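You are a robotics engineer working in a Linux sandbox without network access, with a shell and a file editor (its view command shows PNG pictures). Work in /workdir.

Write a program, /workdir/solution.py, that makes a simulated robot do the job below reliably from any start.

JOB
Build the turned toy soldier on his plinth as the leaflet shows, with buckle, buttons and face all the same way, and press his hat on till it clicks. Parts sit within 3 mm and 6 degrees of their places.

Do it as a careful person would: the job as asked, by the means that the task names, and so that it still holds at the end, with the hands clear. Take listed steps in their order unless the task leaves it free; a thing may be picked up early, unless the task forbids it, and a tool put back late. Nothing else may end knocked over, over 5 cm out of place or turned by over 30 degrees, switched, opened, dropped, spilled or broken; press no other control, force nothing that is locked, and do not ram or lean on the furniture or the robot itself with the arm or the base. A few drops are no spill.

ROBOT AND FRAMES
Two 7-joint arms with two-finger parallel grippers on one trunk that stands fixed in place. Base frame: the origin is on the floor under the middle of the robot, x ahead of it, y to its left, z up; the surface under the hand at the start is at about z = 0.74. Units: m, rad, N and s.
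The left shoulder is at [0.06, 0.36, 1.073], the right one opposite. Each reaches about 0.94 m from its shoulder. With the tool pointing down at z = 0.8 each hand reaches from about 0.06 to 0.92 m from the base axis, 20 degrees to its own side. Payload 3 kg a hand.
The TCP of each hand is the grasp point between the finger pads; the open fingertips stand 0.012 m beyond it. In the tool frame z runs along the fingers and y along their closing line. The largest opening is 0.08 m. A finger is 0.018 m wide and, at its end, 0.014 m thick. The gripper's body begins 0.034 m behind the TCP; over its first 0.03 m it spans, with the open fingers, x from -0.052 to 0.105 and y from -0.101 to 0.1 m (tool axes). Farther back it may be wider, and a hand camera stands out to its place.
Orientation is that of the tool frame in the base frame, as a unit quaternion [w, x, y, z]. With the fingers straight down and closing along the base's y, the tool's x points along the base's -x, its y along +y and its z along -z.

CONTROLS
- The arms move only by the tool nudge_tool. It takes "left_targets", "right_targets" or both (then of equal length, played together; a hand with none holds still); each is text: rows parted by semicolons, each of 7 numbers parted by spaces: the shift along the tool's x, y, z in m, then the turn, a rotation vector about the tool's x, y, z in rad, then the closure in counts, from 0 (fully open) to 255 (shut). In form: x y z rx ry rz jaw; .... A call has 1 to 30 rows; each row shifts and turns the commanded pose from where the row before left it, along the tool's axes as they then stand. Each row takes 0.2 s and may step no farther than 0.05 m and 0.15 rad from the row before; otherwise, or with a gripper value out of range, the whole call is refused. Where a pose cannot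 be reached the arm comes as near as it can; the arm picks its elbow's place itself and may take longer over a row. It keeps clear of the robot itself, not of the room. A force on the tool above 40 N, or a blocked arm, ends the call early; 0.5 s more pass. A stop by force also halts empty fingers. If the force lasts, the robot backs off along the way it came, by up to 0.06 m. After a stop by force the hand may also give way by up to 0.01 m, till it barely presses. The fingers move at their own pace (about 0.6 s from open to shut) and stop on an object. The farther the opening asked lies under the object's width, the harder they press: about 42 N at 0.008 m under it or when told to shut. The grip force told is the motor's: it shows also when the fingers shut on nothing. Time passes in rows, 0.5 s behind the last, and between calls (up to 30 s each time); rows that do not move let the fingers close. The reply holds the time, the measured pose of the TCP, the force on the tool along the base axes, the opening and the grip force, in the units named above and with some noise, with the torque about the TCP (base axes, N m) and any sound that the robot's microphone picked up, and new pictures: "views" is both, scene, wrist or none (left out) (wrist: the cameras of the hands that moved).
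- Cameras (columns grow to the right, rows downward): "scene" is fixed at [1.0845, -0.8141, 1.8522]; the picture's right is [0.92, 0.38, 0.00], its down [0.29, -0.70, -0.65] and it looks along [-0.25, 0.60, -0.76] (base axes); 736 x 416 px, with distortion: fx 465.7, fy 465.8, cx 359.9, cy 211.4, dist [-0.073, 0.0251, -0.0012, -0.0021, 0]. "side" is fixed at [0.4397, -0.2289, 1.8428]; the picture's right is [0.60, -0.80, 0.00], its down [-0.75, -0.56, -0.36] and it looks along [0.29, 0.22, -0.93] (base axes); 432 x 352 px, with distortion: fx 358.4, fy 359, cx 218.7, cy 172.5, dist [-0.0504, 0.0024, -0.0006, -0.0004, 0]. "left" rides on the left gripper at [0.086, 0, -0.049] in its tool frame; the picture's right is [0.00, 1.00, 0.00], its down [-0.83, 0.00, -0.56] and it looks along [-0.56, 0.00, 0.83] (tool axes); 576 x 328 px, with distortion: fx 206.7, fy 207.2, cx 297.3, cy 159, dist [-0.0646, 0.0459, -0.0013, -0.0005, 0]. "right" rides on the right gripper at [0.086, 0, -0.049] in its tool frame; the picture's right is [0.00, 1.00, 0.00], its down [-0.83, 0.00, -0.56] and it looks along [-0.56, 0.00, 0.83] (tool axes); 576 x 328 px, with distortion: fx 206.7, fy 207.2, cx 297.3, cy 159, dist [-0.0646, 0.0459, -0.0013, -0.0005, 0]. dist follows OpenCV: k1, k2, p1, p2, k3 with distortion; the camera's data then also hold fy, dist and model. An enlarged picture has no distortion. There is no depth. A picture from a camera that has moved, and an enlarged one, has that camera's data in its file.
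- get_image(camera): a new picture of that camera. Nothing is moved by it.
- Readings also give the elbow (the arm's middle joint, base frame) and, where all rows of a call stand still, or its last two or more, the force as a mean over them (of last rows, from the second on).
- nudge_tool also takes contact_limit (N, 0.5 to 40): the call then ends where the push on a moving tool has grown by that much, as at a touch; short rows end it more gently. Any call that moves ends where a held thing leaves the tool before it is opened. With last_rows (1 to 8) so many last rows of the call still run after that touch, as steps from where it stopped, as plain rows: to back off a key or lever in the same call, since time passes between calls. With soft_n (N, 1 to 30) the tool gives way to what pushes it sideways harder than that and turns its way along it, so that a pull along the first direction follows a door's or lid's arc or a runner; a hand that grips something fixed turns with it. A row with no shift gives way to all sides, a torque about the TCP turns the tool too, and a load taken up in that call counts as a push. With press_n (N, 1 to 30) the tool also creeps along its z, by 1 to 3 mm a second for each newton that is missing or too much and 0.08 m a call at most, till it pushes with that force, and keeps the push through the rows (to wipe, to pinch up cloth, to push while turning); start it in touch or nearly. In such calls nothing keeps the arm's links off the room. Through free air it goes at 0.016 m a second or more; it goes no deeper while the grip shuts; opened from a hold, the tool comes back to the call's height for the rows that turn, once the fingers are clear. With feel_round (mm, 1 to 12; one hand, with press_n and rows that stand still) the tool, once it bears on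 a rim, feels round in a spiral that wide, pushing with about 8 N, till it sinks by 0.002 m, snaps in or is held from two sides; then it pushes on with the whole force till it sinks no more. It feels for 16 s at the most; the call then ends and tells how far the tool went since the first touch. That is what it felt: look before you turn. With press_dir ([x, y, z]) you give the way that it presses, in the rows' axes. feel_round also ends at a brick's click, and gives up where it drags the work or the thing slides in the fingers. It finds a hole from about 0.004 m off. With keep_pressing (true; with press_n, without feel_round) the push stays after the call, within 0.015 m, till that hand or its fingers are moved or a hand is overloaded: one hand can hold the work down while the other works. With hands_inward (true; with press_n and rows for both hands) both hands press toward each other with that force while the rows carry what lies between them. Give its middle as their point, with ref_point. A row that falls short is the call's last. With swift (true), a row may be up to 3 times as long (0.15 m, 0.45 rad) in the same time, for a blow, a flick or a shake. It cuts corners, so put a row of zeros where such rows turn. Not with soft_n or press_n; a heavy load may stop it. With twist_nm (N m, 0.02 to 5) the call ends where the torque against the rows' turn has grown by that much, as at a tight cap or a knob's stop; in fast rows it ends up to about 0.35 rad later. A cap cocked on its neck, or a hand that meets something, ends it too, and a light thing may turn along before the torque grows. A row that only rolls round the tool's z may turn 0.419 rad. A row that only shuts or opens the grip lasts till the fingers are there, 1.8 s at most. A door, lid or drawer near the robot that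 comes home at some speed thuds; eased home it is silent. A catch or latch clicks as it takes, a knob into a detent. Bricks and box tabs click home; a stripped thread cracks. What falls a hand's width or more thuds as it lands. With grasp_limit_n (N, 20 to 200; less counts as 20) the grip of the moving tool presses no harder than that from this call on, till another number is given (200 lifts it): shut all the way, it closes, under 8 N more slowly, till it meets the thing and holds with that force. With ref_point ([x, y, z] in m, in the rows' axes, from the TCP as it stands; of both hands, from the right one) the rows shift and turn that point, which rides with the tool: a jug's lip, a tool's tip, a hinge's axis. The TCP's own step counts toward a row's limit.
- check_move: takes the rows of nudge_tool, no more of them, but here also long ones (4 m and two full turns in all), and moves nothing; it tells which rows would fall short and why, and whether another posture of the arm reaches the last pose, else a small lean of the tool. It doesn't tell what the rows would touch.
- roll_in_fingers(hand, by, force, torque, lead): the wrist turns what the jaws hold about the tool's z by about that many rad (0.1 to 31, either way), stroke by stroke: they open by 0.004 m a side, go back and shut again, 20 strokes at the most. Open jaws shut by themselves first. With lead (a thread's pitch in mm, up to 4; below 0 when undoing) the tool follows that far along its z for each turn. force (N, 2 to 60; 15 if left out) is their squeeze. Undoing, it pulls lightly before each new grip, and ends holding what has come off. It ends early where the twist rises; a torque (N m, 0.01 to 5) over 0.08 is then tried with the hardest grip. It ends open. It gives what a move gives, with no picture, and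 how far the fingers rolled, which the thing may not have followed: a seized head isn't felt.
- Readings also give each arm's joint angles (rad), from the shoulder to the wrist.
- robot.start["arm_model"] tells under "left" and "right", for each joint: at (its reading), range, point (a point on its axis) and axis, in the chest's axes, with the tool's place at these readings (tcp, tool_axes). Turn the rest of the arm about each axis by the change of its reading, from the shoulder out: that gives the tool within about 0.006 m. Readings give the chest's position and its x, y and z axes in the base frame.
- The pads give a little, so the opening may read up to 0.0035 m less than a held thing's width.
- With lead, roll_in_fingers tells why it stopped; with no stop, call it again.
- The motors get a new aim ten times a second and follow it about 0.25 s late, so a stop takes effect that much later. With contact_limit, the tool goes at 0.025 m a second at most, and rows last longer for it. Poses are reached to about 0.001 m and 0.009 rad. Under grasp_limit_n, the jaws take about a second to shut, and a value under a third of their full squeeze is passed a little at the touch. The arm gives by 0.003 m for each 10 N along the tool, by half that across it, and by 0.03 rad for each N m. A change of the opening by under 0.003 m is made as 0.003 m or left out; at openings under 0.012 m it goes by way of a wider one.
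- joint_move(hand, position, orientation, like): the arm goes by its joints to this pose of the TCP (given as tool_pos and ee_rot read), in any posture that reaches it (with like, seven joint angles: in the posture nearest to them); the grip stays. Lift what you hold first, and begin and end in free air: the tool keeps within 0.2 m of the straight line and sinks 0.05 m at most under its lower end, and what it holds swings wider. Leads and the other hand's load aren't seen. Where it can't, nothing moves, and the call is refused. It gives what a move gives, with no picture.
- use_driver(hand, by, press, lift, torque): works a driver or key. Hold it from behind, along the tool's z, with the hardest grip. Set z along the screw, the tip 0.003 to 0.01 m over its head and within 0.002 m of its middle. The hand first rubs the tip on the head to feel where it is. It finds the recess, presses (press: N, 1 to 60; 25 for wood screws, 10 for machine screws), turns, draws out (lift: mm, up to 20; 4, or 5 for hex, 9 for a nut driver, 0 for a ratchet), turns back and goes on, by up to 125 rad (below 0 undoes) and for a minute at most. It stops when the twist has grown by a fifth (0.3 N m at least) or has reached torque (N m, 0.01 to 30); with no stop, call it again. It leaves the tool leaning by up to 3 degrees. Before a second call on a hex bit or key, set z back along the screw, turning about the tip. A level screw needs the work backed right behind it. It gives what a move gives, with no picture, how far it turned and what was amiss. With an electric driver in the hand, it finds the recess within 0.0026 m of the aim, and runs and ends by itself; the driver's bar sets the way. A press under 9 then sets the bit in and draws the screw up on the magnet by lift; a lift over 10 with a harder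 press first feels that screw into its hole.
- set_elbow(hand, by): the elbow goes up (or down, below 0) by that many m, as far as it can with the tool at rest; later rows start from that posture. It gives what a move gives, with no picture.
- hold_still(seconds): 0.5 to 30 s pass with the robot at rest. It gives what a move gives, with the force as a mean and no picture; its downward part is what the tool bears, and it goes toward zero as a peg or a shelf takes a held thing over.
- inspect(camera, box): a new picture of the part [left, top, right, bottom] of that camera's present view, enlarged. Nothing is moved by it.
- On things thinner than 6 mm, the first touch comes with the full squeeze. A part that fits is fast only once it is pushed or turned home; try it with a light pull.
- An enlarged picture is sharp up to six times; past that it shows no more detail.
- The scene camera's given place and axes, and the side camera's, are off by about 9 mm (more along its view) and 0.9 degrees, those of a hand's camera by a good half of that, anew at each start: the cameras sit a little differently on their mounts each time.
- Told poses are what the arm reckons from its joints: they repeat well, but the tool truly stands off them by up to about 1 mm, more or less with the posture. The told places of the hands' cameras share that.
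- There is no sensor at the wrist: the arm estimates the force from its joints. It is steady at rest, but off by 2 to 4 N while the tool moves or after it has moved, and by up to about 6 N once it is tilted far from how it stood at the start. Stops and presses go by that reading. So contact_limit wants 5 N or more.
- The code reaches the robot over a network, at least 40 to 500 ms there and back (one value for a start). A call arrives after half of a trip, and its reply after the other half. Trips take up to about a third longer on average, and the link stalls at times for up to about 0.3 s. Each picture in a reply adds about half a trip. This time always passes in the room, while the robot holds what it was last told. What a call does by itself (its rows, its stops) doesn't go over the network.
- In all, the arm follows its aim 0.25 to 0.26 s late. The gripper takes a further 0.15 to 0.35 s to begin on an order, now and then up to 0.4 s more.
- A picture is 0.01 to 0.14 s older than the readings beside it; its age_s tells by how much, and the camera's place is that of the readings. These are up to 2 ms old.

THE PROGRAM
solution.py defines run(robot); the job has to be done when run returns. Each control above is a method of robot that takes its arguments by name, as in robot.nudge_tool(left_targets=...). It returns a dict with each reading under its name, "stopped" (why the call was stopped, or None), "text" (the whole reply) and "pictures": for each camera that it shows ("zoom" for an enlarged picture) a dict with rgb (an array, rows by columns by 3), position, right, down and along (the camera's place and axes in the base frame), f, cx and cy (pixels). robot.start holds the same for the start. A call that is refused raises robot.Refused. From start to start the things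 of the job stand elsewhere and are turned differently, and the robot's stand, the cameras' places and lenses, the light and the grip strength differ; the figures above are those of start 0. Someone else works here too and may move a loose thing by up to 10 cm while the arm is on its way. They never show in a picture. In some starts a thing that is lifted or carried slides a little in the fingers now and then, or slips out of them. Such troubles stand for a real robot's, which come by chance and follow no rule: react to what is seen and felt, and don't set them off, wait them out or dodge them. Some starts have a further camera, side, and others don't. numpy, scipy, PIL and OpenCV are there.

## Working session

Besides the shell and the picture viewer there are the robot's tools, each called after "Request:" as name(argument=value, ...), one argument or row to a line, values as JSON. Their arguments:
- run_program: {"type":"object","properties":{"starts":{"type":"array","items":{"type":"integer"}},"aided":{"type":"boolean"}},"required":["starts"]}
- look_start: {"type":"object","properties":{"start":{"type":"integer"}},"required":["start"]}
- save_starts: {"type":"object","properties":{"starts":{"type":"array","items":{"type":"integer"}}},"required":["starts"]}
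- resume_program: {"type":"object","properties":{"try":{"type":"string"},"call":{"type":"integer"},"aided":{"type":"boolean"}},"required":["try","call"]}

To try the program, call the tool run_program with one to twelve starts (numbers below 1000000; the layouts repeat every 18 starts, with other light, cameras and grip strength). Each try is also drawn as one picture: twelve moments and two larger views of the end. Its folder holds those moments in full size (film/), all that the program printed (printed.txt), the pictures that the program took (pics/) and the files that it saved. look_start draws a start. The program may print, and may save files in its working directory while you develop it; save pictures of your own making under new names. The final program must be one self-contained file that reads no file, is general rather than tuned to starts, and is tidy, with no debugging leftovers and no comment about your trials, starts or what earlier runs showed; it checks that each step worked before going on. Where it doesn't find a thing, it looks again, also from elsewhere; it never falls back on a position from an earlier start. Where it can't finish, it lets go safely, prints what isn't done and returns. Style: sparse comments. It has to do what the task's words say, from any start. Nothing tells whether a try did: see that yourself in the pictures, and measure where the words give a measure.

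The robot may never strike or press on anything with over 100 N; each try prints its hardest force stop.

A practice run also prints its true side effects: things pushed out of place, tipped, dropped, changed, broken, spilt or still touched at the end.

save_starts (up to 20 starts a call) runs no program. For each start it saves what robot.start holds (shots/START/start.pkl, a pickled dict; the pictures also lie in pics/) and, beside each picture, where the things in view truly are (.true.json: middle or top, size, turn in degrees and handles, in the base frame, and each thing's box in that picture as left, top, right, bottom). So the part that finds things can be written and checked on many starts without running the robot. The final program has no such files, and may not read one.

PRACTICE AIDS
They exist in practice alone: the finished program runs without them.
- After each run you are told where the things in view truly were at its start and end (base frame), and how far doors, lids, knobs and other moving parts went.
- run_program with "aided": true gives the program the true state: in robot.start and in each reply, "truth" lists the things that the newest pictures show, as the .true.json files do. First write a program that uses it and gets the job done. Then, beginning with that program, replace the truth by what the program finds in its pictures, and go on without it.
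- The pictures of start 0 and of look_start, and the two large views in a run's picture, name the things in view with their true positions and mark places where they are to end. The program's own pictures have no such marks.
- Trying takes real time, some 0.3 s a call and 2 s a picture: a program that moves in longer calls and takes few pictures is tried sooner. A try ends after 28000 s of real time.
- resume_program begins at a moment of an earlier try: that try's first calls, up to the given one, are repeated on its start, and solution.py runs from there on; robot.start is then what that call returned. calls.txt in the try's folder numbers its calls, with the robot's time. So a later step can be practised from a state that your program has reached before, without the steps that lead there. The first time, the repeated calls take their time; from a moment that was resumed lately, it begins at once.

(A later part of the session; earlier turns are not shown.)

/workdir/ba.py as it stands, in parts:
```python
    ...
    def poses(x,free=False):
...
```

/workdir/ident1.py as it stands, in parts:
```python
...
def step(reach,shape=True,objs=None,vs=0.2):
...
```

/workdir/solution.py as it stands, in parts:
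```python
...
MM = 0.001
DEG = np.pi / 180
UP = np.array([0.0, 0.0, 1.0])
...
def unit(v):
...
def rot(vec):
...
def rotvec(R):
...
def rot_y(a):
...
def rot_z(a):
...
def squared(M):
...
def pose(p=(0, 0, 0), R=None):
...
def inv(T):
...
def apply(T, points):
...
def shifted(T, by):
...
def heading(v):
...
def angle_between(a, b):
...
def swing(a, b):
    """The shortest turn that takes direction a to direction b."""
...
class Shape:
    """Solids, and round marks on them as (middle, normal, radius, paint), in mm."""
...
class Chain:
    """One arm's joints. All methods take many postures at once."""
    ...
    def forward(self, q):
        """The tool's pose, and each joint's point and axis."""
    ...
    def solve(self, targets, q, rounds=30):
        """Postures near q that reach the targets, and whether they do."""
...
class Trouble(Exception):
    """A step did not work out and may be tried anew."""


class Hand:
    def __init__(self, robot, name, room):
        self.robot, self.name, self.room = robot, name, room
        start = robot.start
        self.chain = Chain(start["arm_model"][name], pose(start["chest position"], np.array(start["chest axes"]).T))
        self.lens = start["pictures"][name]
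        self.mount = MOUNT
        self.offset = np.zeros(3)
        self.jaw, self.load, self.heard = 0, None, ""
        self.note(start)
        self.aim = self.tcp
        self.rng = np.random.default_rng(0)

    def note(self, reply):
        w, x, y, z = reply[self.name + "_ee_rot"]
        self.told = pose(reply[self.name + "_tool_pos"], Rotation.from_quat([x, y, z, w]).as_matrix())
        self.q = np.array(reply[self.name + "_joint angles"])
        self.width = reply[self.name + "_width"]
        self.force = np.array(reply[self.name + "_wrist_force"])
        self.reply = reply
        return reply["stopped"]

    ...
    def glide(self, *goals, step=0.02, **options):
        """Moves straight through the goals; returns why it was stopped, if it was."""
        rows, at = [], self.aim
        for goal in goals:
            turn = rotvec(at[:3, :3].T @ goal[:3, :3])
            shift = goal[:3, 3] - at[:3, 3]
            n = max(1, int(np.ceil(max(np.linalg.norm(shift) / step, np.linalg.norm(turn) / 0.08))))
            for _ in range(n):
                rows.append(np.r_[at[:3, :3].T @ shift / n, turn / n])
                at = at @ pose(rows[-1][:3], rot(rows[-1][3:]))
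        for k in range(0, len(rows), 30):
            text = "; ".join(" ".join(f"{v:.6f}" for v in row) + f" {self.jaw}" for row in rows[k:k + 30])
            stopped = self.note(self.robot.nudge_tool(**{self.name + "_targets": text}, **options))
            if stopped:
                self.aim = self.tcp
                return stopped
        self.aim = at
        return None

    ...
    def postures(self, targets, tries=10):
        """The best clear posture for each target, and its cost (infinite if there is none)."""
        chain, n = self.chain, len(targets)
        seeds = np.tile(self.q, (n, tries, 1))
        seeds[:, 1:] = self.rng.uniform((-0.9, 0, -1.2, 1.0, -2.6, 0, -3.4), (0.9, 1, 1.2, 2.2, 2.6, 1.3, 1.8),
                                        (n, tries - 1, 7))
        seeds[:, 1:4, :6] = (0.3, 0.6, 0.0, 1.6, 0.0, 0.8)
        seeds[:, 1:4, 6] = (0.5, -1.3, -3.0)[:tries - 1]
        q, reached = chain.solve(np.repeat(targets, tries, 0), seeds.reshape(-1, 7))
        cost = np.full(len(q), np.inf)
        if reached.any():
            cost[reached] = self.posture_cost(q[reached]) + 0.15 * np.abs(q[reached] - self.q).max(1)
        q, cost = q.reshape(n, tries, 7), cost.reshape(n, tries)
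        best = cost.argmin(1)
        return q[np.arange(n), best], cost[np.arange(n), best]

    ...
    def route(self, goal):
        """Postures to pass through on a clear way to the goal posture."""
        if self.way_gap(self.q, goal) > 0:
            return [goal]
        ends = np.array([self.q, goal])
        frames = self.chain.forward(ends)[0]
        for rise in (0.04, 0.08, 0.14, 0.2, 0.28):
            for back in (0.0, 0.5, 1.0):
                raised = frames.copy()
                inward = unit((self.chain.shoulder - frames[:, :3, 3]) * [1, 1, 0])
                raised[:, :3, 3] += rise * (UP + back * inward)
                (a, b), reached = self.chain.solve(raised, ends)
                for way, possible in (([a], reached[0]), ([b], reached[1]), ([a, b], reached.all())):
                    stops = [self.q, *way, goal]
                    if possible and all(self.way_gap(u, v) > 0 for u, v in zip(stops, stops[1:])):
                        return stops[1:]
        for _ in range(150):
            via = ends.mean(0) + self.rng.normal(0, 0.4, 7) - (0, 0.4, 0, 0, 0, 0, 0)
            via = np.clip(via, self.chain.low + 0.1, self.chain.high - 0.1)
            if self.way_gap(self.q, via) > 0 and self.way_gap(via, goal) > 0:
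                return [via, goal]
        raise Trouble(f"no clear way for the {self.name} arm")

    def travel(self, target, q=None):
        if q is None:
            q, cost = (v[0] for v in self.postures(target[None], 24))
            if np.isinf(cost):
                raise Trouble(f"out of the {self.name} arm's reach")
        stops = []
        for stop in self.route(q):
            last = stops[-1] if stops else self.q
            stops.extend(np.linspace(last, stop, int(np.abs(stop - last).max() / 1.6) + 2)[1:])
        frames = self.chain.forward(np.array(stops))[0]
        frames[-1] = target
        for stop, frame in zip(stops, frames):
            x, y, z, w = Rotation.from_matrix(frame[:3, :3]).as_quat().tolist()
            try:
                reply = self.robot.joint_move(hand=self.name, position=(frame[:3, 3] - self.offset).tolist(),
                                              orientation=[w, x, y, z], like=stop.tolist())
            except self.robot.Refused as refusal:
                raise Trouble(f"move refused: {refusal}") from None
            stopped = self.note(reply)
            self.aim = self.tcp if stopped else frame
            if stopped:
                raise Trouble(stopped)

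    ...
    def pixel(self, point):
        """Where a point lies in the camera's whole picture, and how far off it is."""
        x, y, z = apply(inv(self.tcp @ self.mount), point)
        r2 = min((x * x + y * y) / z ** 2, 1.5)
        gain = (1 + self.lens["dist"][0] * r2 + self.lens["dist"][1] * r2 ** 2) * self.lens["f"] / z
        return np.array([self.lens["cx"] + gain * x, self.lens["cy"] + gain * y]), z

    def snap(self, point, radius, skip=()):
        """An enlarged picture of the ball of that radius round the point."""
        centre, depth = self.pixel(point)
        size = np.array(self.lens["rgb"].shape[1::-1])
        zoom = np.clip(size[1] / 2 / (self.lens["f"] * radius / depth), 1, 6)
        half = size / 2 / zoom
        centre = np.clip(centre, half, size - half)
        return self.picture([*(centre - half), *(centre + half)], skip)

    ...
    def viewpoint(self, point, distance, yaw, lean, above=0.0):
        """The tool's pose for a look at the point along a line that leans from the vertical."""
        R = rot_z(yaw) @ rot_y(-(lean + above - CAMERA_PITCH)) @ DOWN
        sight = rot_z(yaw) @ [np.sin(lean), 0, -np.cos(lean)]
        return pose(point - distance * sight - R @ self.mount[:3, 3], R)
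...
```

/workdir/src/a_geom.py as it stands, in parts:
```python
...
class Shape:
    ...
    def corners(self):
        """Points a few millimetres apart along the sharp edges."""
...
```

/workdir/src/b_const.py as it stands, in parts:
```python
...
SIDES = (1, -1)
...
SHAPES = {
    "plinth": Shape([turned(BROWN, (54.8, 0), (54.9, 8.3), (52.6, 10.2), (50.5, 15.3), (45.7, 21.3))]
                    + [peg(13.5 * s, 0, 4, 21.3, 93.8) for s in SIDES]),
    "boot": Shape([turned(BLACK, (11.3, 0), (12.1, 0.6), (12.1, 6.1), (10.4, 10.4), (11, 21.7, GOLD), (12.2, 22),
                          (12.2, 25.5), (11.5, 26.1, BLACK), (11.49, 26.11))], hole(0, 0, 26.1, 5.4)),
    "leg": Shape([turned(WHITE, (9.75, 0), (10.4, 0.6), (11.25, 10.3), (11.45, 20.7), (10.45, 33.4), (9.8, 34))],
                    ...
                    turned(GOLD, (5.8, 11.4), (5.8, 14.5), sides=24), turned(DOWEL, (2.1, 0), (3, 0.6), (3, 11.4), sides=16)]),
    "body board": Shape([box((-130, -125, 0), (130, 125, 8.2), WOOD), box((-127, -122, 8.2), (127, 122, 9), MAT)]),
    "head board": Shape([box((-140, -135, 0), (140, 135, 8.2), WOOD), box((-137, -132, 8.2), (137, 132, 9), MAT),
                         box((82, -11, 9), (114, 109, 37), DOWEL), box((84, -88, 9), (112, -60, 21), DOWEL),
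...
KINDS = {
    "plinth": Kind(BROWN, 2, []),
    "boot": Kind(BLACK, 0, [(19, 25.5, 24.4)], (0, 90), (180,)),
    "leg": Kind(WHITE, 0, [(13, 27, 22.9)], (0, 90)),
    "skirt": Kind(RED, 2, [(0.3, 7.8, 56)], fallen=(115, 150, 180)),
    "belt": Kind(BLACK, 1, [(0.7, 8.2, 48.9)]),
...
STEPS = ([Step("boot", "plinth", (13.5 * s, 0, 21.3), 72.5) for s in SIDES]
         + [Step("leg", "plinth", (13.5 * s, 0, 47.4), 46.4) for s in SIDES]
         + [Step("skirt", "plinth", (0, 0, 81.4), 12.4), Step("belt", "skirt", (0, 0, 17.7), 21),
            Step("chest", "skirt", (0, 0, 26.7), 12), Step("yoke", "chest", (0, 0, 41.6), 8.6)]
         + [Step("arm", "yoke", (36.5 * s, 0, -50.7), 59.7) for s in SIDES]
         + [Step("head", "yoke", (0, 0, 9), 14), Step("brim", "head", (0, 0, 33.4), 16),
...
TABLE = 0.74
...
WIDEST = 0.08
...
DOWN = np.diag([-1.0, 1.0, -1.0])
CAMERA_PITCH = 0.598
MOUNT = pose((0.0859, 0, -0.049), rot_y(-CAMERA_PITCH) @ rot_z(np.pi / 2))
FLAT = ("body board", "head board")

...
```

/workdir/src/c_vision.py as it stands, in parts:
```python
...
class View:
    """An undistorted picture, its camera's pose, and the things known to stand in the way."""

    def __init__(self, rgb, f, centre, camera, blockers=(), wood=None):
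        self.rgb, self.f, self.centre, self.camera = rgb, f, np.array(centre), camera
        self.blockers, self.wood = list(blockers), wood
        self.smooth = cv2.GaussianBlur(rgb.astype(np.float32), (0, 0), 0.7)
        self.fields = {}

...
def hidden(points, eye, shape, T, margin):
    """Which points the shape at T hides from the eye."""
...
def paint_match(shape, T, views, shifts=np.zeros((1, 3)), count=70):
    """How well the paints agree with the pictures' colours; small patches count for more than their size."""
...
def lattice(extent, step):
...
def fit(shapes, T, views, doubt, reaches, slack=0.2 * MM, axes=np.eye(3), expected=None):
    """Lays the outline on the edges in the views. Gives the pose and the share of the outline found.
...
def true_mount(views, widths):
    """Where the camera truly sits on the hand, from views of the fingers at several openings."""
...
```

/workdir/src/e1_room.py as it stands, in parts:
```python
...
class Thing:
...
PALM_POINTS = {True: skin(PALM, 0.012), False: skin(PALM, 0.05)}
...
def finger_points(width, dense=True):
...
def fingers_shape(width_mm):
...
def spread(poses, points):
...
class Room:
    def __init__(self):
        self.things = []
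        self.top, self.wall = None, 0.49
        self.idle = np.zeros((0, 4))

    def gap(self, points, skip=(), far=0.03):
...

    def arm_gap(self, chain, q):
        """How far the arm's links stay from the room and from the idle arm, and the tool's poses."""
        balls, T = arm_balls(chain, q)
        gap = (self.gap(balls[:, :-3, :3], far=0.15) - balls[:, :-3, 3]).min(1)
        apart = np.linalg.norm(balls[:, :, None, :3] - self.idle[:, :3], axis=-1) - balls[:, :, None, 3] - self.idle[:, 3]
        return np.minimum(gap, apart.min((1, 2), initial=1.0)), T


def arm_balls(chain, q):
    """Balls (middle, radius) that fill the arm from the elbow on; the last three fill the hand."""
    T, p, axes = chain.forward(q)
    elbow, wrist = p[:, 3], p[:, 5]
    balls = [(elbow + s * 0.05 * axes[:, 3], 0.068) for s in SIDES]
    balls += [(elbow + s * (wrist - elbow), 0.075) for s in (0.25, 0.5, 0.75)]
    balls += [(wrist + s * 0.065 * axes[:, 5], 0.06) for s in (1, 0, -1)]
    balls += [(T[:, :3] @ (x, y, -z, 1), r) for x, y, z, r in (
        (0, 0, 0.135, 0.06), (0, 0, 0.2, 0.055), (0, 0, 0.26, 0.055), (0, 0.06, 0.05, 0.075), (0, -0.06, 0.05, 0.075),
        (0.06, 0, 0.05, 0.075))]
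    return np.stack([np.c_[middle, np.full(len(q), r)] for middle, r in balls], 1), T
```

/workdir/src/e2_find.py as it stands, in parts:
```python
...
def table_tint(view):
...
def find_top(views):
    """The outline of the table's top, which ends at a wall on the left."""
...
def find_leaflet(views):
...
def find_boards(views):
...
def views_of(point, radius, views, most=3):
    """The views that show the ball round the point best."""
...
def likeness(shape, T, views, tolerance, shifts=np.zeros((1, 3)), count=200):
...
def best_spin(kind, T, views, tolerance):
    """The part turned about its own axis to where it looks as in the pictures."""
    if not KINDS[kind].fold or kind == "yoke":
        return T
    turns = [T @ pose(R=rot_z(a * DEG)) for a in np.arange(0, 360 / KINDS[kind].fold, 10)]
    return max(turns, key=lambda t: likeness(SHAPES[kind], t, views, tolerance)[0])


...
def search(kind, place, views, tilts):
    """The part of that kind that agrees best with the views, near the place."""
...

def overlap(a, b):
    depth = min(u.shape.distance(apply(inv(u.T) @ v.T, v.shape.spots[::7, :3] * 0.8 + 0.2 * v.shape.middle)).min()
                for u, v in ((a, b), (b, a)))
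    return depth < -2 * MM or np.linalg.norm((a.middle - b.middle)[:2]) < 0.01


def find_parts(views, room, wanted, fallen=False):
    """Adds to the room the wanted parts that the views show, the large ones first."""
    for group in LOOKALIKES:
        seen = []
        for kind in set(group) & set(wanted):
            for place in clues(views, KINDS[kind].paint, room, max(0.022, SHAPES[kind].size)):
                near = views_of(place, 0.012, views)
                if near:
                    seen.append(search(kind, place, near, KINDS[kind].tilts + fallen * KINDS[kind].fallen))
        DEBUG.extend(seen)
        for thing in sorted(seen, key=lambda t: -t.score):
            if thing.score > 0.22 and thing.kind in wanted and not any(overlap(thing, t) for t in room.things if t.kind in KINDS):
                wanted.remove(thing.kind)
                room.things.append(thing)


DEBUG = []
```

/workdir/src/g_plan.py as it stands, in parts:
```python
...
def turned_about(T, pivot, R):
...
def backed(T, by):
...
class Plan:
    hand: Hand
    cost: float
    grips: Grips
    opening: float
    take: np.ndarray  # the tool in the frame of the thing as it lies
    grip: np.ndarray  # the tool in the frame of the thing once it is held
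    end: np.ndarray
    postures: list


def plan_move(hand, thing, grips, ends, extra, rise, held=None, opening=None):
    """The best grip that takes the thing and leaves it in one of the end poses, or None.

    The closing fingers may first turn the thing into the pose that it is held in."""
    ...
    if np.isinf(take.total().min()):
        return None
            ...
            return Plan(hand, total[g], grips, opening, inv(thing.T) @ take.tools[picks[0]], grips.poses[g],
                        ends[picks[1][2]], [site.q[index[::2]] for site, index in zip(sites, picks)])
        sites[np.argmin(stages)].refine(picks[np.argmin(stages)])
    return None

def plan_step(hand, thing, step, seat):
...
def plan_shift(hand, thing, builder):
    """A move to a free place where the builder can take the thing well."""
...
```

```bash
cd /workdir; cat > src/f_hand.py <<'E'
# ---------------------------------------------------------------- one arm, its hand and its camera

class Trouble(Exception):
    """A step did not work out and may be tried anew."""


class Hand:
    def __init__(self, robot, name, room):
        self.robot, self.name, self.room = robot, name, room
        start = robot.start
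        self.chain = Chain(start["arm_model"][name], pose(start["chest position"], np.array(start["chest axes"]).T))
        self.side = 1 if name == "left" else -1
        self.lens = start["pictures"][name]
        self.mount, self.wood, self.offset = MOUNT, None, np.zeros(3)
        self.jaw, self.load, self.parked = 0, None, False
        self.partner = np.zeros((0, 4))
        self.rng = np.random.default_rng(0)
        self.note(start)
        self.aim = self.tcp

    def note(self, reply):
        w, x, y, z = reply[self.name + "_ee_rot"]
        self.told = pose(reply[self.name + "_tool_pos"], Rotation.from_quat([x, y, z, w]).as_matrix())
        self.q = np.array(reply[self.name + "_joint angles"])
        self.width = reply[self.name + "_width"]
        self.force = np.array(reply[self.name + "_wrist_force"])
        self.text, self.settled, self.parked = reply["text"], False, False
        return reply["stopped"]

    @property
    def tcp(self):
        """The tool's pose as the camera's readings have it."""
        return shifted(self.told, self.offset)

    # ---- straight moves

    def glide(self, *goals, step=0.02, **options):
        """Moves straight through the goals; returns why it was stopped, if it was."""
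        rows, at = [], self.aim
        for goal in goals:
            turn = rotvec(at[:3, :3].T @ goal[:3, :3])
            shift = goal[:3, 3] - at[:3, 3]
            n = max(1, int(np.ceil(max(np.linalg.norm(shift) / step, np.linalg.norm(turn) / 0.08))))
            for _ in range(n):
                rows.append(np.r_[at[:3, :3].T @ shift / n, turn / n])
                at = at @ pose(rows[-1][:3], rot(rows[-1][3:]))
        for k in range(0, len(rows), 30):
            text = "; ".join(" ".join(f"{v:.6f}" for v in row) + f" {self.jaw}" for row in rows[k:k + 30])
            stopped = self.note(self.robot.nudge_tool(**{self.name + "_targets": text}, **options))
            if stopped:
                self.aim = self.tcp
                return stopped
        self.aim = at
        return None

    def move(self, *goals, **options):
        stopped = self.glide(*goals, **options)
        if stopped:
            raise Trouble(stopped)

    def home_in(self, goal, point=np.zeros(3)):
        """Moves on till the point of the tool truly stands where the goal has it."""
        self.move(goal, step=0.008)
        for _ in range(4):
            miss = apply(goal, point) - apply(self.tcp, point)
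            if np.linalg.norm(miss) < 0.3 * MM or np.linalg.norm(miss) > 0.005:
                break
            self.move(shifted(self.aim, miss))

    def open_to(self, width, **options):
        self.jaw = int(np.clip(round(255 * (1 - width / WIDEST)), 0, 255))
        return self.glide(self.aim, **options)

    def settle(self):
        if not self.settled:
            self.note(self.robot.hold_still(seconds=0.5))
            self.settled = True

    # ---- moves by the joints

    def postures(self, targets, tries=10, travel=0.15):
        """The best clear posture for each target, and its cost (infinite if there is none)."""
        chain, n = self.chain, len(targets)
        seeds = np.tile(self.q, (n, tries, 1))
        seeds[:, 1:] = self.rng.uniform((-0.9, 0, -1.2, 1.0, -2.6, 0, -3.4), (0.9, 1, 1.2, 2.2, 2.6, 1.3, 1.8),
                                        (n, tries - 1, 7))
        seeds[:, 1:4, :6] = (0.3, 0.6, 0.0, 1.6, 0.0, 0.8)
        seeds[:, 1:4, 6] = (0.5, -1.3, -3.0)
        q, reached = chain.solve(np.repeat(targets, tries, 0), seeds.reshape(-1, 7))
        cost = np.full(len(q), np.inf)
        if reached.any():
            cost[reached] = self.posture_cost(q[reached]) + travel * np.abs(q[reached] - self.q).max(1)
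        q, cost = q.reshape(n, tries, 7), cost.reshape(n, tries)
        best = cost.argmin(1)
        return q[np.arange(n), best], cost[np.arange(n), best]

    def arm_gap(self, q):
        """How far the arm's links stay from the room and from the parked arm, and the tool's poses."""
        balls, T = arm_balls(self.chain, q)
        gap = (self.room.gap(balls[:, :-3, :3], far=0.15) - balls[:, :-3, 3]).min(1)
        apart = np.linalg.norm(balls[:, :, None, :3] - self.partner[:, :3], axis=-1) - balls[:, :, None, 3] - self.partner[:, 3]
        return np.minimum(gap, apart.min((1, 2), initial=1.0)), T

    def posture_cost(self, q):
        gap = self.arm_gap(q)[0]
        room = np.minimum(q - self.chain.low, self.chain.high - q)
        cost = (np.maximum(0.35 - room, 0) ** 2).sum(1) * 12 + 3 * np.maximum(0.95 - q[:, 3], 0) ** 2
        cost += 0.25 * q[:, 2] ** 2 + 0.05 * q[:, 4] ** 2 + 20 * np.maximum(0.05 - gap, 0)
        return np.where(gap > 0.008, cost, np.inf)

    def body(self, dense=True):
        points = [PALM_POINTS[dense], finger_points(self.width, dense)]
        if self.load:
            points.append(apply(self.load.T, self.load.shape.spots[::5 if dense else 30, :3]))
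        return np.concatenate(points)

    def way_clear(self, a, b):
        """Whether the way between two postures is clear, or at least no tighter than near its ends."""
        travelled = np.linspace(0, np.abs(b - a).max(), int(np.abs(b - a).max() / 0.04) + 2)
        arm, T = self.arm_gap(np.linspace(a, b, len(travelled)))
        for dense in (False, True):
            gap = np.minimum(arm + 0.01, self.room.gap(spread(T, self.body(dense))).min(1))
            wanted = np.minimum(gap[0] + 0.05 * travelled, gap[-1] + 0.05 * travelled[::-1]) - 0.002
            if (gap < np.minimum(wanted, 0.022) - (0 if dense else 0.02)).any():
                return False
        return True

    def route(self, goal):
        """Postures to pass through on a clear way to the goal posture."""
        if self.way_clear(self.q, goal):
            return [goal]
        ends = np.array([self.q, goal])
        frames = self.chain.forward(ends)[0]
        for rise, back in itertools.product((0.04, 0.08, 0.14, 0.2, 0.28), (0.0, 0.5, 1.0)):
            raised = frames.copy()
            raised[:, :3, 3] += rise * (UP + back * unit((self.chain.shoulder - frames[:, :3, 3]) * [1, 1, 0]))
            (a, b), reached = self.chain.solve(raised, ends)
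            reached &= self.free(np.array([a, b]))
            for way, possible in (([a], reached[0]), ([b], reached[1]), ([a, b], reached.all())):
                stops = [self.q, *way, goal]
                if possible and all(self.way_clear(u, v) for u, v in zip(stops, stops[1:])):
                    return stops[1:]
        vias = ends.mean(0) + self.rng.normal(0, 0.4, (200, 7)) - (0, 0.4, 0, 0, 0, 0, 0)
        vias = np.clip(vias, self.chain.low + 0.1, self.chain.high - 0.1)
        for via in vias[self.free(vias)]:
            if self.way_clear(self.q, via) and self.way_clear(via, goal):
                return [via, goal]
        raise Trouble(f"no clear way for the {self.name} arm")

    def free(self, q):
        arm, T = self.arm_gap(q)
        return (arm > 0.01) & (self.room.gap(spread(T, self.body())).min(1) > 0.012)

    def travel(self, target, near=None):
        q, reached = (None, [False]) if near is None else self.chain.solve(target[None], near[None])
        if not reached[0]:
            q, cost = self.postures(target[None], 24)
            if np.isinf(cost[0]):
                raise Trouble(f"out of the {self.name} arm's reach")
        stops = [self.q]
        for stop in self.route(q[0]):
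            stops.extend(np.linspace(stops[-1], stop, int(np.abs(stop - stops[-1]).max() / 1.6) + 2)[1:])
        frames = self.chain.forward(np.array(stops))[0]
        frames[-1] = target
        for stop, frame in zip(stops[1:], frames[1:]):
            x, y, z, w = Rotation.from_matrix(frame[:3, :3]).as_quat().tolist()
            try:
                reply = self.robot.joint_move(hand=self.name, position=(frame[:3, 3] - self.offset).tolist(),
                                              orientation=[w, x, y, z], like=stop.tolist())
            except self.robot.Refused as refusal:
                raise Trouble(f"move refused: {refusal}") from None
            stopped = self.note(reply)
            self.aim = self.tcp if stopped else frame
            if stopped:
                raise Trouble(stopped)

    def park(self):
        if not self.parked:
            self.travel(pose((0.37, 0.34 * self.side, 1.07), DOWN))
            self.parked = True

    # ---- pictures

    def pixel(self, point):
        """Where a point lies in the camera's whole picture, and how far off it is."""
        x, y, z = apply(inv(self.tcp @ self.mount), point)
        r2 = min((x * x + y * y) / z ** 2, 1.5)
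        gain = (1 + self.lens["dist"][0] * r2 + self.lens["dist"][1] * r2 ** 2) * self.lens["f"] / z
        return np.array([self.lens["cx"] + gain * x, self.lens["cy"] + gain * y]), z

    def snap(self, point, radius, skip=()):
        """An enlarged picture of the ball of that radius round the point."""
        self.settle()
        centre, depth = self.pixel(point)
        size = np.array(self.lens["rgb"].shape[1::-1]) - 1
        half = size / 2 / np.clip(size[1] / 2 / (self.lens["f"] * radius / max(depth, 0.02)), 1, 6)
        centre = np.clip(centre, half, size - half)
        return self.picture([*(centre - half), *(centre + half)], skip)

    def picture(self, window=None, skip=()):
        self.settle()
        window = window or [0, 0, *(np.array(self.lens["rgb"].shape[1::-1]) - 1)]
        shot = self.robot.inspect(camera=self.name, box=[int(round(v)) for v in window])["pictures"]["zoom"]
        tool = pose(shot["position"], squared(np.c_[shot["right"], shot["down"], shot["along"]])) @ inv(MOUNT)
        self.aim = shifted(self.aim, tool[:3, 3] - self.tcp[:3, 3])
        self.offset = tool[:3, 3] - self.told[:3, 3]
        blockers = [(fingers_shape(round(self.width / MM)), tool)]
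        blockers += [(t.shape, t.T) for t in self.room.things if t not in skip and t.kind not in FLAT]
        blockers += [(RACK, t.T) for t in self.room.things if t.kind == "head board"]
        if self.load and self.load not in skip:
            blockers.append((self.load.shape, tool @ self.load.T))
        return View(shot["rgb"], shot["f"], (shot["cx"], shot["cy"]), tool @ self.mount, blockers, self.wood, tool)

    def viewpoint(self, point, distance, yaw, lean):
        """The tool's pose for a look at the point along a line that leans from the vertical."""
        R = rot_z(yaw) @ rot_y(CAMERA_PITCH - lean) @ DOWN
        sight = rot_z(yaw) @ [np.sin(lean), 0, -np.cos(lean)]
        return pose(point - distance * sight - R @ self.mount[:3, 3], R)

    def look_at(self, thing, earlier, leans=(12, 35, 52)):
        """Goes where the thing shows well and from a new side, and takes a picture of it."""
        point, size = thing.middle, thing.shape.size
        tools = np.array([self.viewpoint(point, distance + size, yaw * DEG, lean * DEG) for distance in (0.135, 0.19)
                          for lean in leans for yaw in range(0, 360, 30)])
        eyes = (tools @ self.mount)[:, :3, 3]
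        q, cost = self.postures(tools, 5)
        cost += 8 * np.linalg.norm(eyes - point, axis=1) + 2 * abs(unit(eyes - point)[:, 2] - 0.78)
        if earlier:
            apart = np.arccos(np.clip(unit(eyes - point) @ unit(np.array([v.camera[:3, 3] for v in earlier]) - point).T, -1, 1))
            cost += 3 * np.maximum(1.1 - apart.min(1), 0)
        probes = apply(thing.T, thing.shape.corners[::len(thing.shape.corners) // 20])
        for k in np.argsort(cost)[:20]:
            covered = [hidden(probes, eyes[k], RACK if t.kind == "head board" else t.shape, t.T, 0.0)
                       for t in self.room.things if t is not thing and t.kind != "body board" and not (t.built and thing.built)]
            cost[k] += 4 * np.any(covered, axis=0).mean() - 100 if self.free(q[k][None])[0] else np.inf
        if cost.min() > 0:
            raise Trouble(f"no place to look at the {thing.kind} from")
        self.travel(tools[cost.argmin()], q[cost.argmin()])
        return self.snap(point, size + 0.012, [thing])
E
cat > src/h_job.py <<'E'
# ---------------------------------------------------------------- the job

def measure(thing, views, doubt, slack=0.2 * MM, axes=np.eye(3), first=2.0):
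    """Fits the thing's outline closely; gives its pose and the share of the outline that was found."""
    reaches = np.array([first, 1.2, 0.8, 0.5, 0.4]) * MM
    return fit([thing.shape] * len(views), thing.T, views, doubt, reaches, slack, axes)


def nudged(thing, views, extent, axes=np.eye(3), step=0.001):
    """The thing, shifted to where its outline agrees best with the views."""
    shifts = lattice(extent, step) @ axes.T
    score = likeness(thing.shape, thing.T, views, 0.8 * step, shifts, 120)
    return Thing(thing.kind, shifted(thing.T, shifts[(score - 5 * np.linalg.norm(shifts, axis=1)).argmax()]))


class Job:
    def __init__(self, robot):
        self.room = Room()
        self.hands = [Hand(robot, name, self.room) for name in ("left", "right")]
        self.done, self.surveys = 0, 0

    def use(self, hand):
        for other in self.hands:
            if other is not hand:
                other.park()

    def built(self, kind):
        return next(t for t in self.room.things if t.kind == kind and t.built)

    def loose(self):
        return [t for t in self.room.things if t.kind in KINDS and not t.built]

    def seat(self, step):
        return self.built(step.guide).T @ pose(np.array(step.seat) * MM)

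    # ---- looking over the table

    def prepare(self):
        for hand, other in zip(self.hands, self.hands[::-1]):
            hand.park()
            other.partner = arm_balls(hand.chain, hand.q[None])[0][0]
        for hand in self.hands:
            self.use(hand)
            self.calibrate(hand)
        tiles, wides = self.scan()
        room = self.room
        room.top = find_top(wides)
        room.wall = room.top[:, 1].max() - 0.012
        room.things = [find_leaflet(wides)] + find_boards(wides)
        for thing in room.things:
            doubt = [0.01, 0.01, 0.0003, 0.001, 0.001 if thing.kind in FLAT else 0.02, 0.05]
            thing.T = fit([thing.shape] * len(tiles), thing.T, tiles, doubt, np.array([6, 4, 2.5, 1.5]) * MM, 1 * MM)[0]
        self.take_stock(tiles)

    def calibrate(self, hand):
        """Finds how the camera sits on the hand, from its view of the fingers."""
        hand.travel(hand.viewpoint(np.array([0.55, 0.2 * hand.side, 1.05]), 0.0, 0.0, 0.05))
        views, widths = [], []
        for width, sides in ((0.016, (0,)), (WIDEST, SIDES)):
            hand.open_to(width)
            for side in sides:
                views.append(hand.snap(apply(hand.tcp, [0, side * (width / 2 + 0.012), -0.003]), 0.026))
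                widths.append(hand.width)
        hand.mount, share = true_mount(views, widths)
        if share < 0.5:
            raise Trouble(f"the {hand.name} camera does not show the fingers well")

    def scan(self):
        """Enlarged and whole pictures of the table, each time from other places."""
        x, z, lean, aside = STATIONS[self.surveys % len(STATIONS)]
        self.surveys += 1
        tiles, wides = [], []
        for hand in sorted(self.hands, key=lambda h: h.parked):
            self.use(hand)
            hand.open_to(WIDEST)
            for y, columns in ((0.11 + aside, (0,)), (0.33, SIDES)):
                hand.travel(hand.viewpoint(np.array([x, y * hand.side, z]), 0.0, 0.0, lean * DEG))
                wides.append(hand.picture(skip=self.room.things))
                hand.wood = wides[-1].wood = table_tint(wides[-1]) if hand.wood is None else hand.wood
                for column, top in itertools.product(columns, (4, 108)):
                    left = hand.lens["cx"] + 95 * column - 112
                    tiles.append(hand.picture([left, top, left + 224, top + 127], self.room.things))
        return tiles, wides

    def take_stock(self, views):
        """Forgets the parts that are no longer where they were, and looks for all that are missing."""
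        room = self.room
        for view in views:
            view.blockers += [(t.shape, t.T) for t in room.things if t.kind == "leaflet"]
        room.things = [t for t in room.things if t not in self.loose() or still_there(t, views)]
        self.find_plinth(views)
        wanted = [step.kind for step in STEPS[self.done:]]
        for thing in self.loose():
            wanted.remove(thing.kind)
        find_parts(views, room, wanted, fallen=self.surveys > 1)

    def find_plinth(self, views):
        room = self.room
        stack = [t for t in room.things if t.built]
        if stack and still_there(stack[0], views):
            return
        room.things = [t for t in room.things if not t.built]
        missing = ["plinth"]
        find_parts(views, room, missing)
        found = None if missing else room.things.pop()
        room.things += stack
        if found is None:
            raise Trouble("the plinth is not to be seen")
        front = stack[0].T[:3, 1] if stack else np.array([1.0, 0, 0])
        T = pose((*found.T[:2, 3], TABLE), rot_z(heading(found.T[:3, 0]) + np.pi * (found.T[:3, 1] @ front < 0)))
        if stack:
            self.shift_stack(stack[0], T)
        else:
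            room.things.append(Thing("plinth", T, found.score, built=True, berth=0.0))

    def shift_stack(self, part, T):
        change = T @ inv(part.T)
        for thing in self.room.things:
            if thing.built:
                thing.T = change @ thing.T

    # ---- taking a part

    def study(self, hand, thing):
        """Looks closely at a loose part, and at those beside it, from several sides."""
        self.use(hand)
        hand.open_to(WIDEST)
        kind, views = KINDS[thing.kind], []
        others = {t: [] for t in self.loose() if t is not thing and t.berth > 0.001
                  and np.linalg.norm(t.middle - thing.middle) < t.shape.size + thing.shape.size + 0.025}
        for _ in range(3 if kind.fold == 1 or thing.kind == "leg" else 2):
            views.append(hand.look_at(thing, views))
            found = pin_down(thing, views)
            if found.score < 0.25:
                raise Trouble(f"the {thing.kind} is not where it was")
            thing.T, thing.score, thing.berth = found.T, found.score, 0.001
            for other, seen in others.items():
                seen.append(hand.snap(other.middle, other.shape.size + 0.012, [other]))
        for other, seen in others.items():
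            found = pin_down(other, seen)
            if found.score > 0.4:
                other.T, other.berth = found.T, 0.001
        for t in (thing, *others):
            sunk = self.room.gap(apply(t.T, t.shape.edges[:, :3]), [u for u in self.room.things if u.kind not in FLAT]).min()
            t.T = shifted(t.T, -sunk * UP * (abs(sunk) < 0.003))

    def take(self, thing, plan):
        hand = plan.hand
        self.use(hand)
        hand.open_to(plan.opening)
        hand.travel(backed(thing.T @ plan.take, 0.05), plan.postures[0])
        views, size = [], thing.shape.size + 0.006
        for back in (0.05, 0.022, 0.0):
            if back:
                hand.home_in(backed(thing.T @ plan.take, back))
            else:
                self.close_in(hand, thing.T @ plan.take)
            views.append(hand.snap(thing.middle, size, [thing]))
            T, share = measure(thing, views, [0.001] * 3 + [0.01] * 3, 0.1 * MM)
            if min(share, measure(Thing(thing.kind, T), views[-1:], [0.0005] * 3 + [0.005] * 3)[1]) < 0.4:
                raise Trouble(f"the {thing.kind} has moved")
            thing.T = T
        lying = inv(hand.tcp) @ thing.T
        hand.open_to(0.0, grasp_limit_n=SQUEEZE)
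        if not -0.005 < hand.width - plan.grips.width < 0.003 + (plan.opening - plan.grips.opening):
            hand.open_to(plan.opening)
            raise Trouble(f"the fingers missed the {thing.kind}")
        self.room.things.remove(thing)
        hand.load = Thing(thing.kind, centred(lying, plan) if plan.opening == plan.grips.opening else inv(plan.grip))
        hand.move(shifted(hand.aim, 0.008 * UP), step=0.002)
        hand.move(shifted(hand.aim, 0.022 * UP), step=0.008)

    def close_in(self, hand, goal):
        """The last stretch toward a place near the table, with a light touch."""
        way = goal @ pose((0, 0, -0.006))
        stopped = hand.glide(shifted(way, hand.aim[:3, 3] - hand.tcp[:3, 3]), step=0.003, contact_limit=7)
        if not stopped:
            stopped = hand.glide(shifted(hand.aim, goal[:3, 3] - hand.tcp[:3, 3]), step=0.0012, contact_limit=7)
        if stopped and np.linalg.norm(goal[:3, 3] - hand.tcp[:3, 3]) > 0.003:
            raise Trouble(stopped)
        if stopped:
            hand.move(shifted(hand.aim, 0.0005 * UP))

    def check_hold(self, hand, view=None):
        """Measures how the load sits in the fingers, which may have changed."""
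        load = hand.load
        view = view or hand.snap(apply(hand.tcp, load.middle), load.shape.size + 0.006, [load])
        axes, held = view.tool[:3, :3], Thing(load.kind, view.tool @ load.T)
        T, share = measure(held, [view], [0.0004, 0.0002, 0.0004, 0.005, 0.012, 0.005], 0.02 * MM, axes, 1.5)
        if share < 0.9 * load.score:
            pivot = view.tool[:3, 3]
            for pitch in (0, 6, -6, 13, -13, 22, -22):
                guess = Thing(load.kind, turned_about(held.T, pivot, rot(axes[:, 1] * pitch * DEG)))
                guess = nudged(guess, [view], (0.01, 0, 0.01), axes)
                other, more = measure(guess, [view], [0.003, 0.0002, 0.003, 0.01, 0.1, 0.01], 0.02 * MM, axes)
                if more > share + 0.06:
                    T, share = other, more
        if share < 0.35 or hand.width < 0.004:
            raise Trouble(f"the {load.kind} does not sit in the fingers as it should")
        load.T, load.score = inv(view.tool) @ T, share

    # ---- setting a part down

    def let_go(self, hand, opening):
        thing = Thing(hand.load.kind, hand.tcp @ hand.load.T)
        hand.load = None
        hand.open_to(opening)
        self.room.things.append(thing)
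        hand.move(backed(hand.aim, 0.012), step=0.003)
        hand.move(backed(hand.aim, 0.038), step=0.01)
        return thing

    def set_down(self, plan):
        hand, end = plan.hand, plan.end @ plan.grip
        hand.travel(shifted(end, 0.03 * UP), plan.postures[1])
        hand.move(shifted(end, 0.012 * UP), step=0.005, contact_limit=8)
        if hand.glide(end, step=0.0015, contact_limit=6):
            hand.move(shifted(hand.aim, 0.0005 * UP))
        self.let_go(hand, plan.grips.opening)

    def locate_guide(self, hand, step, above):
        """Measures the part that guides the load, from places near the tool's pose above it."""
        guide, views = self.built(step.guide), []
        mouth = self.seat(step)[:3, 3] + step.depth * MM * UP
        for tool in side_views(hand, above, mouth):
            hand.move(tool)
            views.append(hand.snap(mouth - 0.012 * UP, 0.04, [guide]))
        T, share = measure(nudged(guide, views, (0.008, 0.008, 0.002)), views, [0.003, 0.003, 0.001, 0.002, 0.002, 0.04], 0.1 * MM)
        if share < 0.4:
            raise Trouble(f"the {guide.kind} is not where it was")
        self.shift_stack(guide, T)

    def build_in(self, plan, step):
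        hand, depth = plan.hand, step.depth * MM
        end = inv(self.seat(step)) @ plan.end
        drop = end[2, 3]

        def tool(height):
            return shifted(self.seat(step) @ end, (height - drop) * UP) @ inv(hand.load.T)

        self.check_hold(hand)
        hand.travel(tool(depth + 0.016), plan.postures[1])
        for _ in range(3):
            self.locate_guide(hand, step, tool(depth + 0.016))
            hand.move(tool(depth + 0.016), tool(depth + 0.008), step=0.012)
            self.check_hold(hand)
            hand.home_in(tool(depth + 0.002), hand.load.T[:3, 3])
            stopped = hand.glide(shifted(hand.aim, -0.008 * UP), step=0.001, contact_limit=6)
            if not stopped:
                stopped = hand.glide(shifted(hand.aim, (tool(drop) - hand.tcp)[2, 3] * UP), step=0.002, contact_limit=8)
            if not stopped or (hand.tcp - tool(depth))[2, 3] < -0.004:
                break
            hand.move(shifted(hand.aim, 0.006 * UP), tool(depth + 0.016), step=0.005)
        else:
            raise Trouble(f"the {step.kind} does not go in")
        if step.kind == "hat":
            self.press_home(hand, tool(0.0))
        thing = self.let_go(hand, plan.grips.opening)
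        thing.T, thing.built, thing.berth = self.seat(step), True, 0.0
        return thing

    def press_home(self, hand, goal):
        for force in (20, 36):
            hand.glide(shifted(hand.aim, (goal[2, 3] - hand.tcp[2, 3] - 0.012) * UP), step=0.001, contact_limit=force)
            if "click" in hand.text:
                break
        hand.move(shifted(hand.aim, 0.0005 * UP))

    def check_seat(self, hand, thing):
        hand.open_to(WIDEST)
        view = hand.look_at(thing, [], leans=(45, 58))
        T, share = measure(nudged(thing, [view], (0.001, 0.001, 0.006)), [view], [0.001, 0.001, 0.003, 0.02, 0.02, 0.05])
        if share < 0.4 or np.linalg.norm(T[:3, 3] - thing.T[:3, 3]) > 0.003:
            raise Trouble(f"the {thing.kind} does not sit in its place")

    # ---- the steps

    def do_step(self, step):
        plinth = self.built("plinth").middle
        thing = min((t for t in self.loose() if t.kind == step.kind), key=lambda t: t.middle[0], default=None)
        if thing is None:
            raise Trouble(f"no {step.kind} is to be seen")
        near = min(self.hands, key=lambda h: np.linalg.norm(h.chain.shoulder - thing.middle))
        builder = min(self.hands, key=lambda h: max(np.linalg.norm((h.chain.shoulder - plinth)[:2]), 0.78) + 1e-6 * (h is not near))
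        self.study(near, thing)
        plan = plan_step(near, thing, step, self.seat(step))
        if builder is not near and (plan is None or plan.cost > 2):
            plan = min(filter(None, (plan, plan_step(builder, thing, step, self.seat(step)))), key=lambda p: p.cost, default=None)
        if plan is None:
            plan = plan_shift(near, thing, builder)
            if plan is None:
                raise Trouble(f"no way to take the {step.kind}")
            self.take(thing, plan)
            self.set_down(plan)
            return
        self.take(thing, plan)
        self.check_seat(plan.hand, self.build_in(plan, step))
        self.done += 1


def run(robot):
    job = Job(robot)
    job.prepare()
    while job.done < len(STEPS):
        job.do_step(STEPS[job.done])
    for hand in job.hands:
        hand.park()
E
cat >> src/g_plan.py <<'E'


def centred(lying, plan):
    """How a part will sit once the fingers have shut: midway between them and square to them."""
    across_part = lying[:3, :3] @ plan.grip[:3, 1]
    middle = apply(lying, plan.grip[:3, 3])
    axis = lying[:3, 2]
    square = swing(axis, axis * (1, 0, 1)) if abs(plan.grip[2, 1]) < 0.5 else swing(across_part, np.array([0, 1.0, 0]))
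    T = turned_about(lying, middle, square)
    grip = apply(T, plan.grip[2, 3] * UP + (plan.grip[:3, 3] - plan.grip[2, 3] * UP) * 0)
    return shifted(T, (0, -grip[1], 0))


def side_views(hand, tool, point):
    """Two poses of the tool, a little higher and turned alike, from which the point shows well and from two sides."""
    shifts = lattice((0.06, 0.06, 0.015), 0.03) + 0.03 * UP
    tools = np.array([shifted(tool, shift) for shift in shifts])
    probes = point + lattice((0.016, 0.016, 0), 0.016) - 0.004 * UP
    blockers = [(fingers_shape(round(hand.width / MM)), np.eye(4)), (hand.load.shape, hand.load.T)]
    worth = hand.chain.solve(tools, np.tile(hand.q, (len(tools), 1)), 10)[1].astype(float)
    worth *= hand.room.gap(spread(tools, hand.body())).min(1) > 0.012
    for k in np.flatnonzero(worth):
        local = apply(inv(tools[k]), probes)
        seen = apply(inv(hand.mount), local)
        shown = (abs(seen[:, :2]) < seen[:, 2:] * (1.0, 0.62)).all(1)
        for shape, T in blockers:
            shown &= ~hidden(local, hand.mount[:3, 3], shape, T, 1 * MM)
        worth[k] = (0.02 + shown.mean()) / seen[:, 2].mean()
    sights = unit((tools @ hand.mount)[:, :3, 3] - point)
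    pairs = np.outer(worth, worth) * np.minimum(np.linalg.norm(sights[:, None] - sights, axis=-1) + 0.01, 0.7)
    if not pairs.any():
        return [tool]
    return tools[list(np.unravel_index(pairs.argmax(), pairs.shape))]
E
python3 - <<'E'
p='/workdir/src/g_plan.py'; s=open(p).read()
a=s.index('def centred'); b=s.index('def side_views')
s=s[:a]+'''def centred(lying, grip):
    """How a part will sit in the tool once the fingers have shut on its sides: midway and square to them."""
    axis, point = lying[:3, 2], apply(lying, grip[2, 3] * UP)
    return shifted(turned_about(lying, point, swing(axis, axis * (1, 0, 1))), (0, -point[1], 0))


'''+s[b:]
open(p,'w').write(s)
p='/workdir/src/h_job.py'; s=open(p).read()
s=s.replace("centred(lying, plan) if plan.opening == plan.grips.opening else inv(plan.grip))","inv(plan.grip) if plan.rough else centred(lying, plan.grip))")
open(p,'w').write(s)
p='/workdir/src/g_plan.py'; s=open(p).read()
s=s.replace("    postures: list\n","    postures: list\n    rough: bool\n").replace("for site, index in zip(sites, picks)])\n        sites[","for site, index in zip(sites, picks)], held is not None)\n        sites[")
open(p,'w').write(s)
p='/workdir/src/e1_room.py'; s=open(p).read()
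a=s.index('\n    def arm_gap'); b=s.index('def arm_balls')
s=s[:a]+'\n\n'+s[b:]
s=s.replace("        self.idle = np.zeros((0, 4))\n","")
open(p,'w').write(s)
p='/workdir/src/c_vision.py'; s=open(p).read()
s=s.replace("blockers=(), wood=None):","blockers=(), wood=None, tool=None):").replace("self.blockers, self.wood = list(blockers), wood","self.blockers, self.wood, self.tool = list(blockers), wood, tool")
open(p,'w').write(s)
p='/workdir/src/b_const.py'; s=open(p).read()
s=s.replace("FLAT = (","SQUEEZE = 35\nSTATIONS = ((0.58, 1.13, 27, 0.0), (0.66, 1.16, 17, 0.05), (0.52, 1.14, 34, -0.04))\nRACK = Shape(SHAPES[\"head board\"].solids[2:4])\nFLAT = (")
open(p,'w').write(s)
p='/workdir/src/e2_find.py'; s=open(p).read()
s=s.replace('''def overlap(a, b):''','''def pin_down(thing, views):
    """The pose of a loose part from close views, whichever way it lies."""
    kind = KINDS[thing.kind]
    tilts = kind.tilts + (11, 22) * (thing.shape.size > 0.024 and thing.kind not in ("yoke", "arm", "plume"))
    found = search(thing.kind, thing.middle, views, tilts + kind.fallen * (thing.T[2, 2] < 0.8))
    tries = [Thing(thing.kind, None, 0.0)]
    for T in [thing.T] + [found.T] * (found.T is not None):
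        shapes, doubt = [thing.shape] * len(views), [0.01, 0.01, 0.003, 0.1, 0.1, 0.1]
        T = fit(shapes, T, views, doubt, np.array([3, 2, 1.2]) * MM, 0.3 * MM)[0]
        T = best_spin(thing.kind, T, views, 0.6 * MM)
        T, share = fit(shapes, T, views, doubt, np.array([1.5, 1, 0.6, 0.4]) * MM, 0.3 * MM)
        tries.append(Thing(thing.kind, T, share * paint_match(thing.shape, T, views, count=200)[0]))
    return max(tries, key=lambda t: t.score)


def still_there(thing, views):
    near = views_of(thing.middle, 0.012, views)
    return bool(near) and likeness(thing.shape, thing.T, near, 1.5 * MM, lattice((0.003, 0.003, 0.003), 0.0015)).max() > 0.35


def overlap(a, b):''')
s=s.replace("        DEBUG.extend(seen)\n","").replace("\n\nDEBUG = []\n","")
open(p,'w').write(s)
E
cat > dbg.py <<'E'


# ================= development only
import pickle, time, traceback
np.set_printoptions(precision=1, suppress=True, linewidth=200)
LOG = []; VIEWS = []; NOTE = open('log.txt', 'w'); CLOCK = [0.0]
def say(*a):
    print(f'{CLOCK[0]:6.1f}', *a, file=NOTE, flush=True)
def _wrap(owner, name, after=None, before=None):
    f = getattr(owner, name) if isinstance(owner, type) else owner[name]
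    def g(*a, **k):
        if before: before(*a, **k)
        r = f(*a, **k)
        if after: after(r, *a, **k)
        return r
    setattr(owner, name, g) if isinstance(owner, type) else owner.__setitem__(name, g)
def _blk(v):
    out = []
    for sh, T in v.blockers:
        n = [k for k, s in SHAPES.items() if s is sh] or (['rack'] if sh is RACK else [round(2e3 * (abs(sh.solids[0].frame[1, 3]) - 0.007))])
        out.append((n[0], T))
    return out
def _pic(v, h, *a, **k):
    v.n = len(VIEWS); VIEWS.append(dict(jpg=cv2.imencode('.png', v.rgb)[1], f=v.f, c=v.centre, camera=v.camera, tool=v.tool, wood=v.wood, blk=_blk(v), h=h.name, q=h.q, t=CLOCK[0]))
_wrap(Hand, 'picture', _pic)
def _note(r, h, reply):
    CLOCK[0] = reply['clock']
    if r: say('  STOP', h.name, r)
    for line in reply['text'].splitlines():
        if any(w in line.lower() for w in ('click', 'thud', 'sound', 'heard', 'short')) and CLOCK[0] > 0: say('  TEXT', line[:200])
_wrap(Hand, 'note', _note)
def _delta(T, T0, axes=np.eye(3)): return f'd {axes.T @ (T[:3,3]-T0[:3,3])*1e3} r {axes.T @ rotvec(T[:3,:3]@T0[:3,:3].T)/DEG}'
def _meas(r, th, views, doubt, slack=0, axes=np.eye(3), *a):
    LOG.append(('measure', th.kind, [v.n for v in views], th.T, r[0], r[1]))
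    say('  measure', len(LOG) - 1, th.kind, [v.n for v in views], f'{r[1]:.2f}', _delta(r[0], th.T, axes))
_wrap(globals(), 'measure', _meas)
def _pin(r, th, views):
    LOG.append(('pin', th.kind, [v.n for v in views], th.T, r.T, r.score))
    say('  pin', len(LOG) - 1, th.kind, [v.n for v in views], f'{r.score:.2f}', *((r.middle * 1e3, f'tilt {angle_between(r.T[:3,2],UP)/DEG:.1f} yaw {heading(r.T[:3,0])/DEG:.1f}') if r.T is not None else ()))
_wrap(globals(), 'pin_down', _pin)
def _glide(r, h, *goals, **k):
    if 'contact_limit' in k or 'press_n' in k or 'grasp_limit_n' in k or len(goals) == 1 and 'step' not in k:
        say('  glide', k or '', 'tcp', h.tcp[:3, 3] * 1e3, 'miss', _delta(h.tcp, goals[-1]), 'F', h.force, f'w {h.width*1e3:.1f}')
_wrap(Hand, 'glide', _glide)
def _home(r, h, goal, point=np.zeros(3)): say('  homed', (apply(h.tcp, point) - apply(goal, point)) * 1e3, 'F', h.force)
_wrap(Hand, 'home_in', _home)
def _plan(r, h, th, *a):
    say('PLAN', h.name, th.kind, None if r is None else f'cost {r.cost:.2f} rough {r.rough} w {r.grips.width*1e3:.0f} open {r.opening*1e3:.0f} toolz {(th.T@r.take)[:3,2].round(2).tolist()} -> {(r.end@r.grip)[:3,2].round(2).tolist()} end {r.end[:3,3]*1e3}')
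_wrap(globals(), 'plan_step', _plan); _wrap(globals(), 'plan_shift', _plan)
for _n in [n for n in vars(Job) if not n.startswith('_') and n not in ('use', 'built', 'loose', 'seat', 'shift_stack')]:
    _wrap(Job, _n, before=lambda *a, _n=_n, **k: say(_n, *[x.kind for x in a if hasattr(x, 'kind')]))
def _stock(r, job, *a):
    say('  wall', job.room.wall, *[f'\n      {t.kind} {t.score:.2f} {t.middle*1e3} tilt {angle_between(t.T[:3,2],UP)/DEG:.0f}' for t in job.room.things if not t.built or t.kind == 'plinth'])
_wrap(Job, 'take_stock', _stock)
JOB = []
_wrap(Job, '__init__', lambda r, j, robot: JOB.append(j))
def _trouble(self, *a):
    say('TROUBLE', *a); Exception.__init__(self, *a)
Trouble.__init__ = _trouble
_run = run
def run(robot):
    t0 = time.time(); c0 = time.process_time()
    try:
        _run(robot)
    except Exception:
        say(traceback.format_exc()); print(traceback.format_exc()[-300:])
    finally:
        print(f'done {JOB[0].done} clock {CLOCK[0]:.0f} real {time.time()-t0:.0f} cpu {time.process_time()-c0:.0f} views {len(VIEWS)}')
        pickle.dump(dict(log=LOG, views=VIEWS, things=[(t.kind, t.T, t.built, t.berth) for t in JOB[0].room.things], mounts=[h.mount for h in JOB[0].hands]), open('dbg.pkl', 'wb'))
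E
cat > mk.sh <<'E'
#!/bin/bash
cd /workdir; for f in src/*.py; do cat $f; echo; echo; done > solution.py; [ "$1" = final ] || cat dbg.py >> solution.py; python3 -m py_compile solution.py
E
chmod +x mk.sh; ./mk.sh; python3 -m pyflakes solution.py 2>&1 | head; cat runs/012_start19/printed.txt | head; python3 -c "
import pickle
print(pickle.load(open('shots/1/start.pkl','rb'))['text'])"
```

```text
python3.13: No module named pyflakes
clock: 0.0
left_tool_pos: [0.5711, 0.1827, 1.0103]
left_ee_rot: [0.0, 0.0, 1.0, 0.0]
left_wrist_force: [0.0, 0.0, 0.0]
left_wrist_torque: [0.0, 0.0, 0.0]
left_width: 0.0799
left_finger_force: 0.0
left_joint angles: [0.253, 0.047, 0.082, 2.175, -0.005, 0.92, 0.337]
left_elbow: [0.1531, 0.329, 1.385]
right_tool_pos: [0.4897, -0.2039, 1.0345]
right_ee_rot: [0.0, 0.0, 1.0, 0.0]
right_wrist_force: [0.0, 0.0, 0.0]
right_wrist_torque: [0.0, 0.0, 0.0]
right_width: 0.0799
right_finger_force: 0.0
right_joint angles: [0.218, -0.227, 0.127, 2.421, 0.035, 0.946, 0.323]
right_elbow: [0.066, -0.3477, 1.399]
chest position: [0.0001, 0.0, 1.0729]
chest axes: [[1.0, -0.0002, 0.0], [0.0002, 1.0, 0.0], [0.0, 0.0, 1.0]]
```

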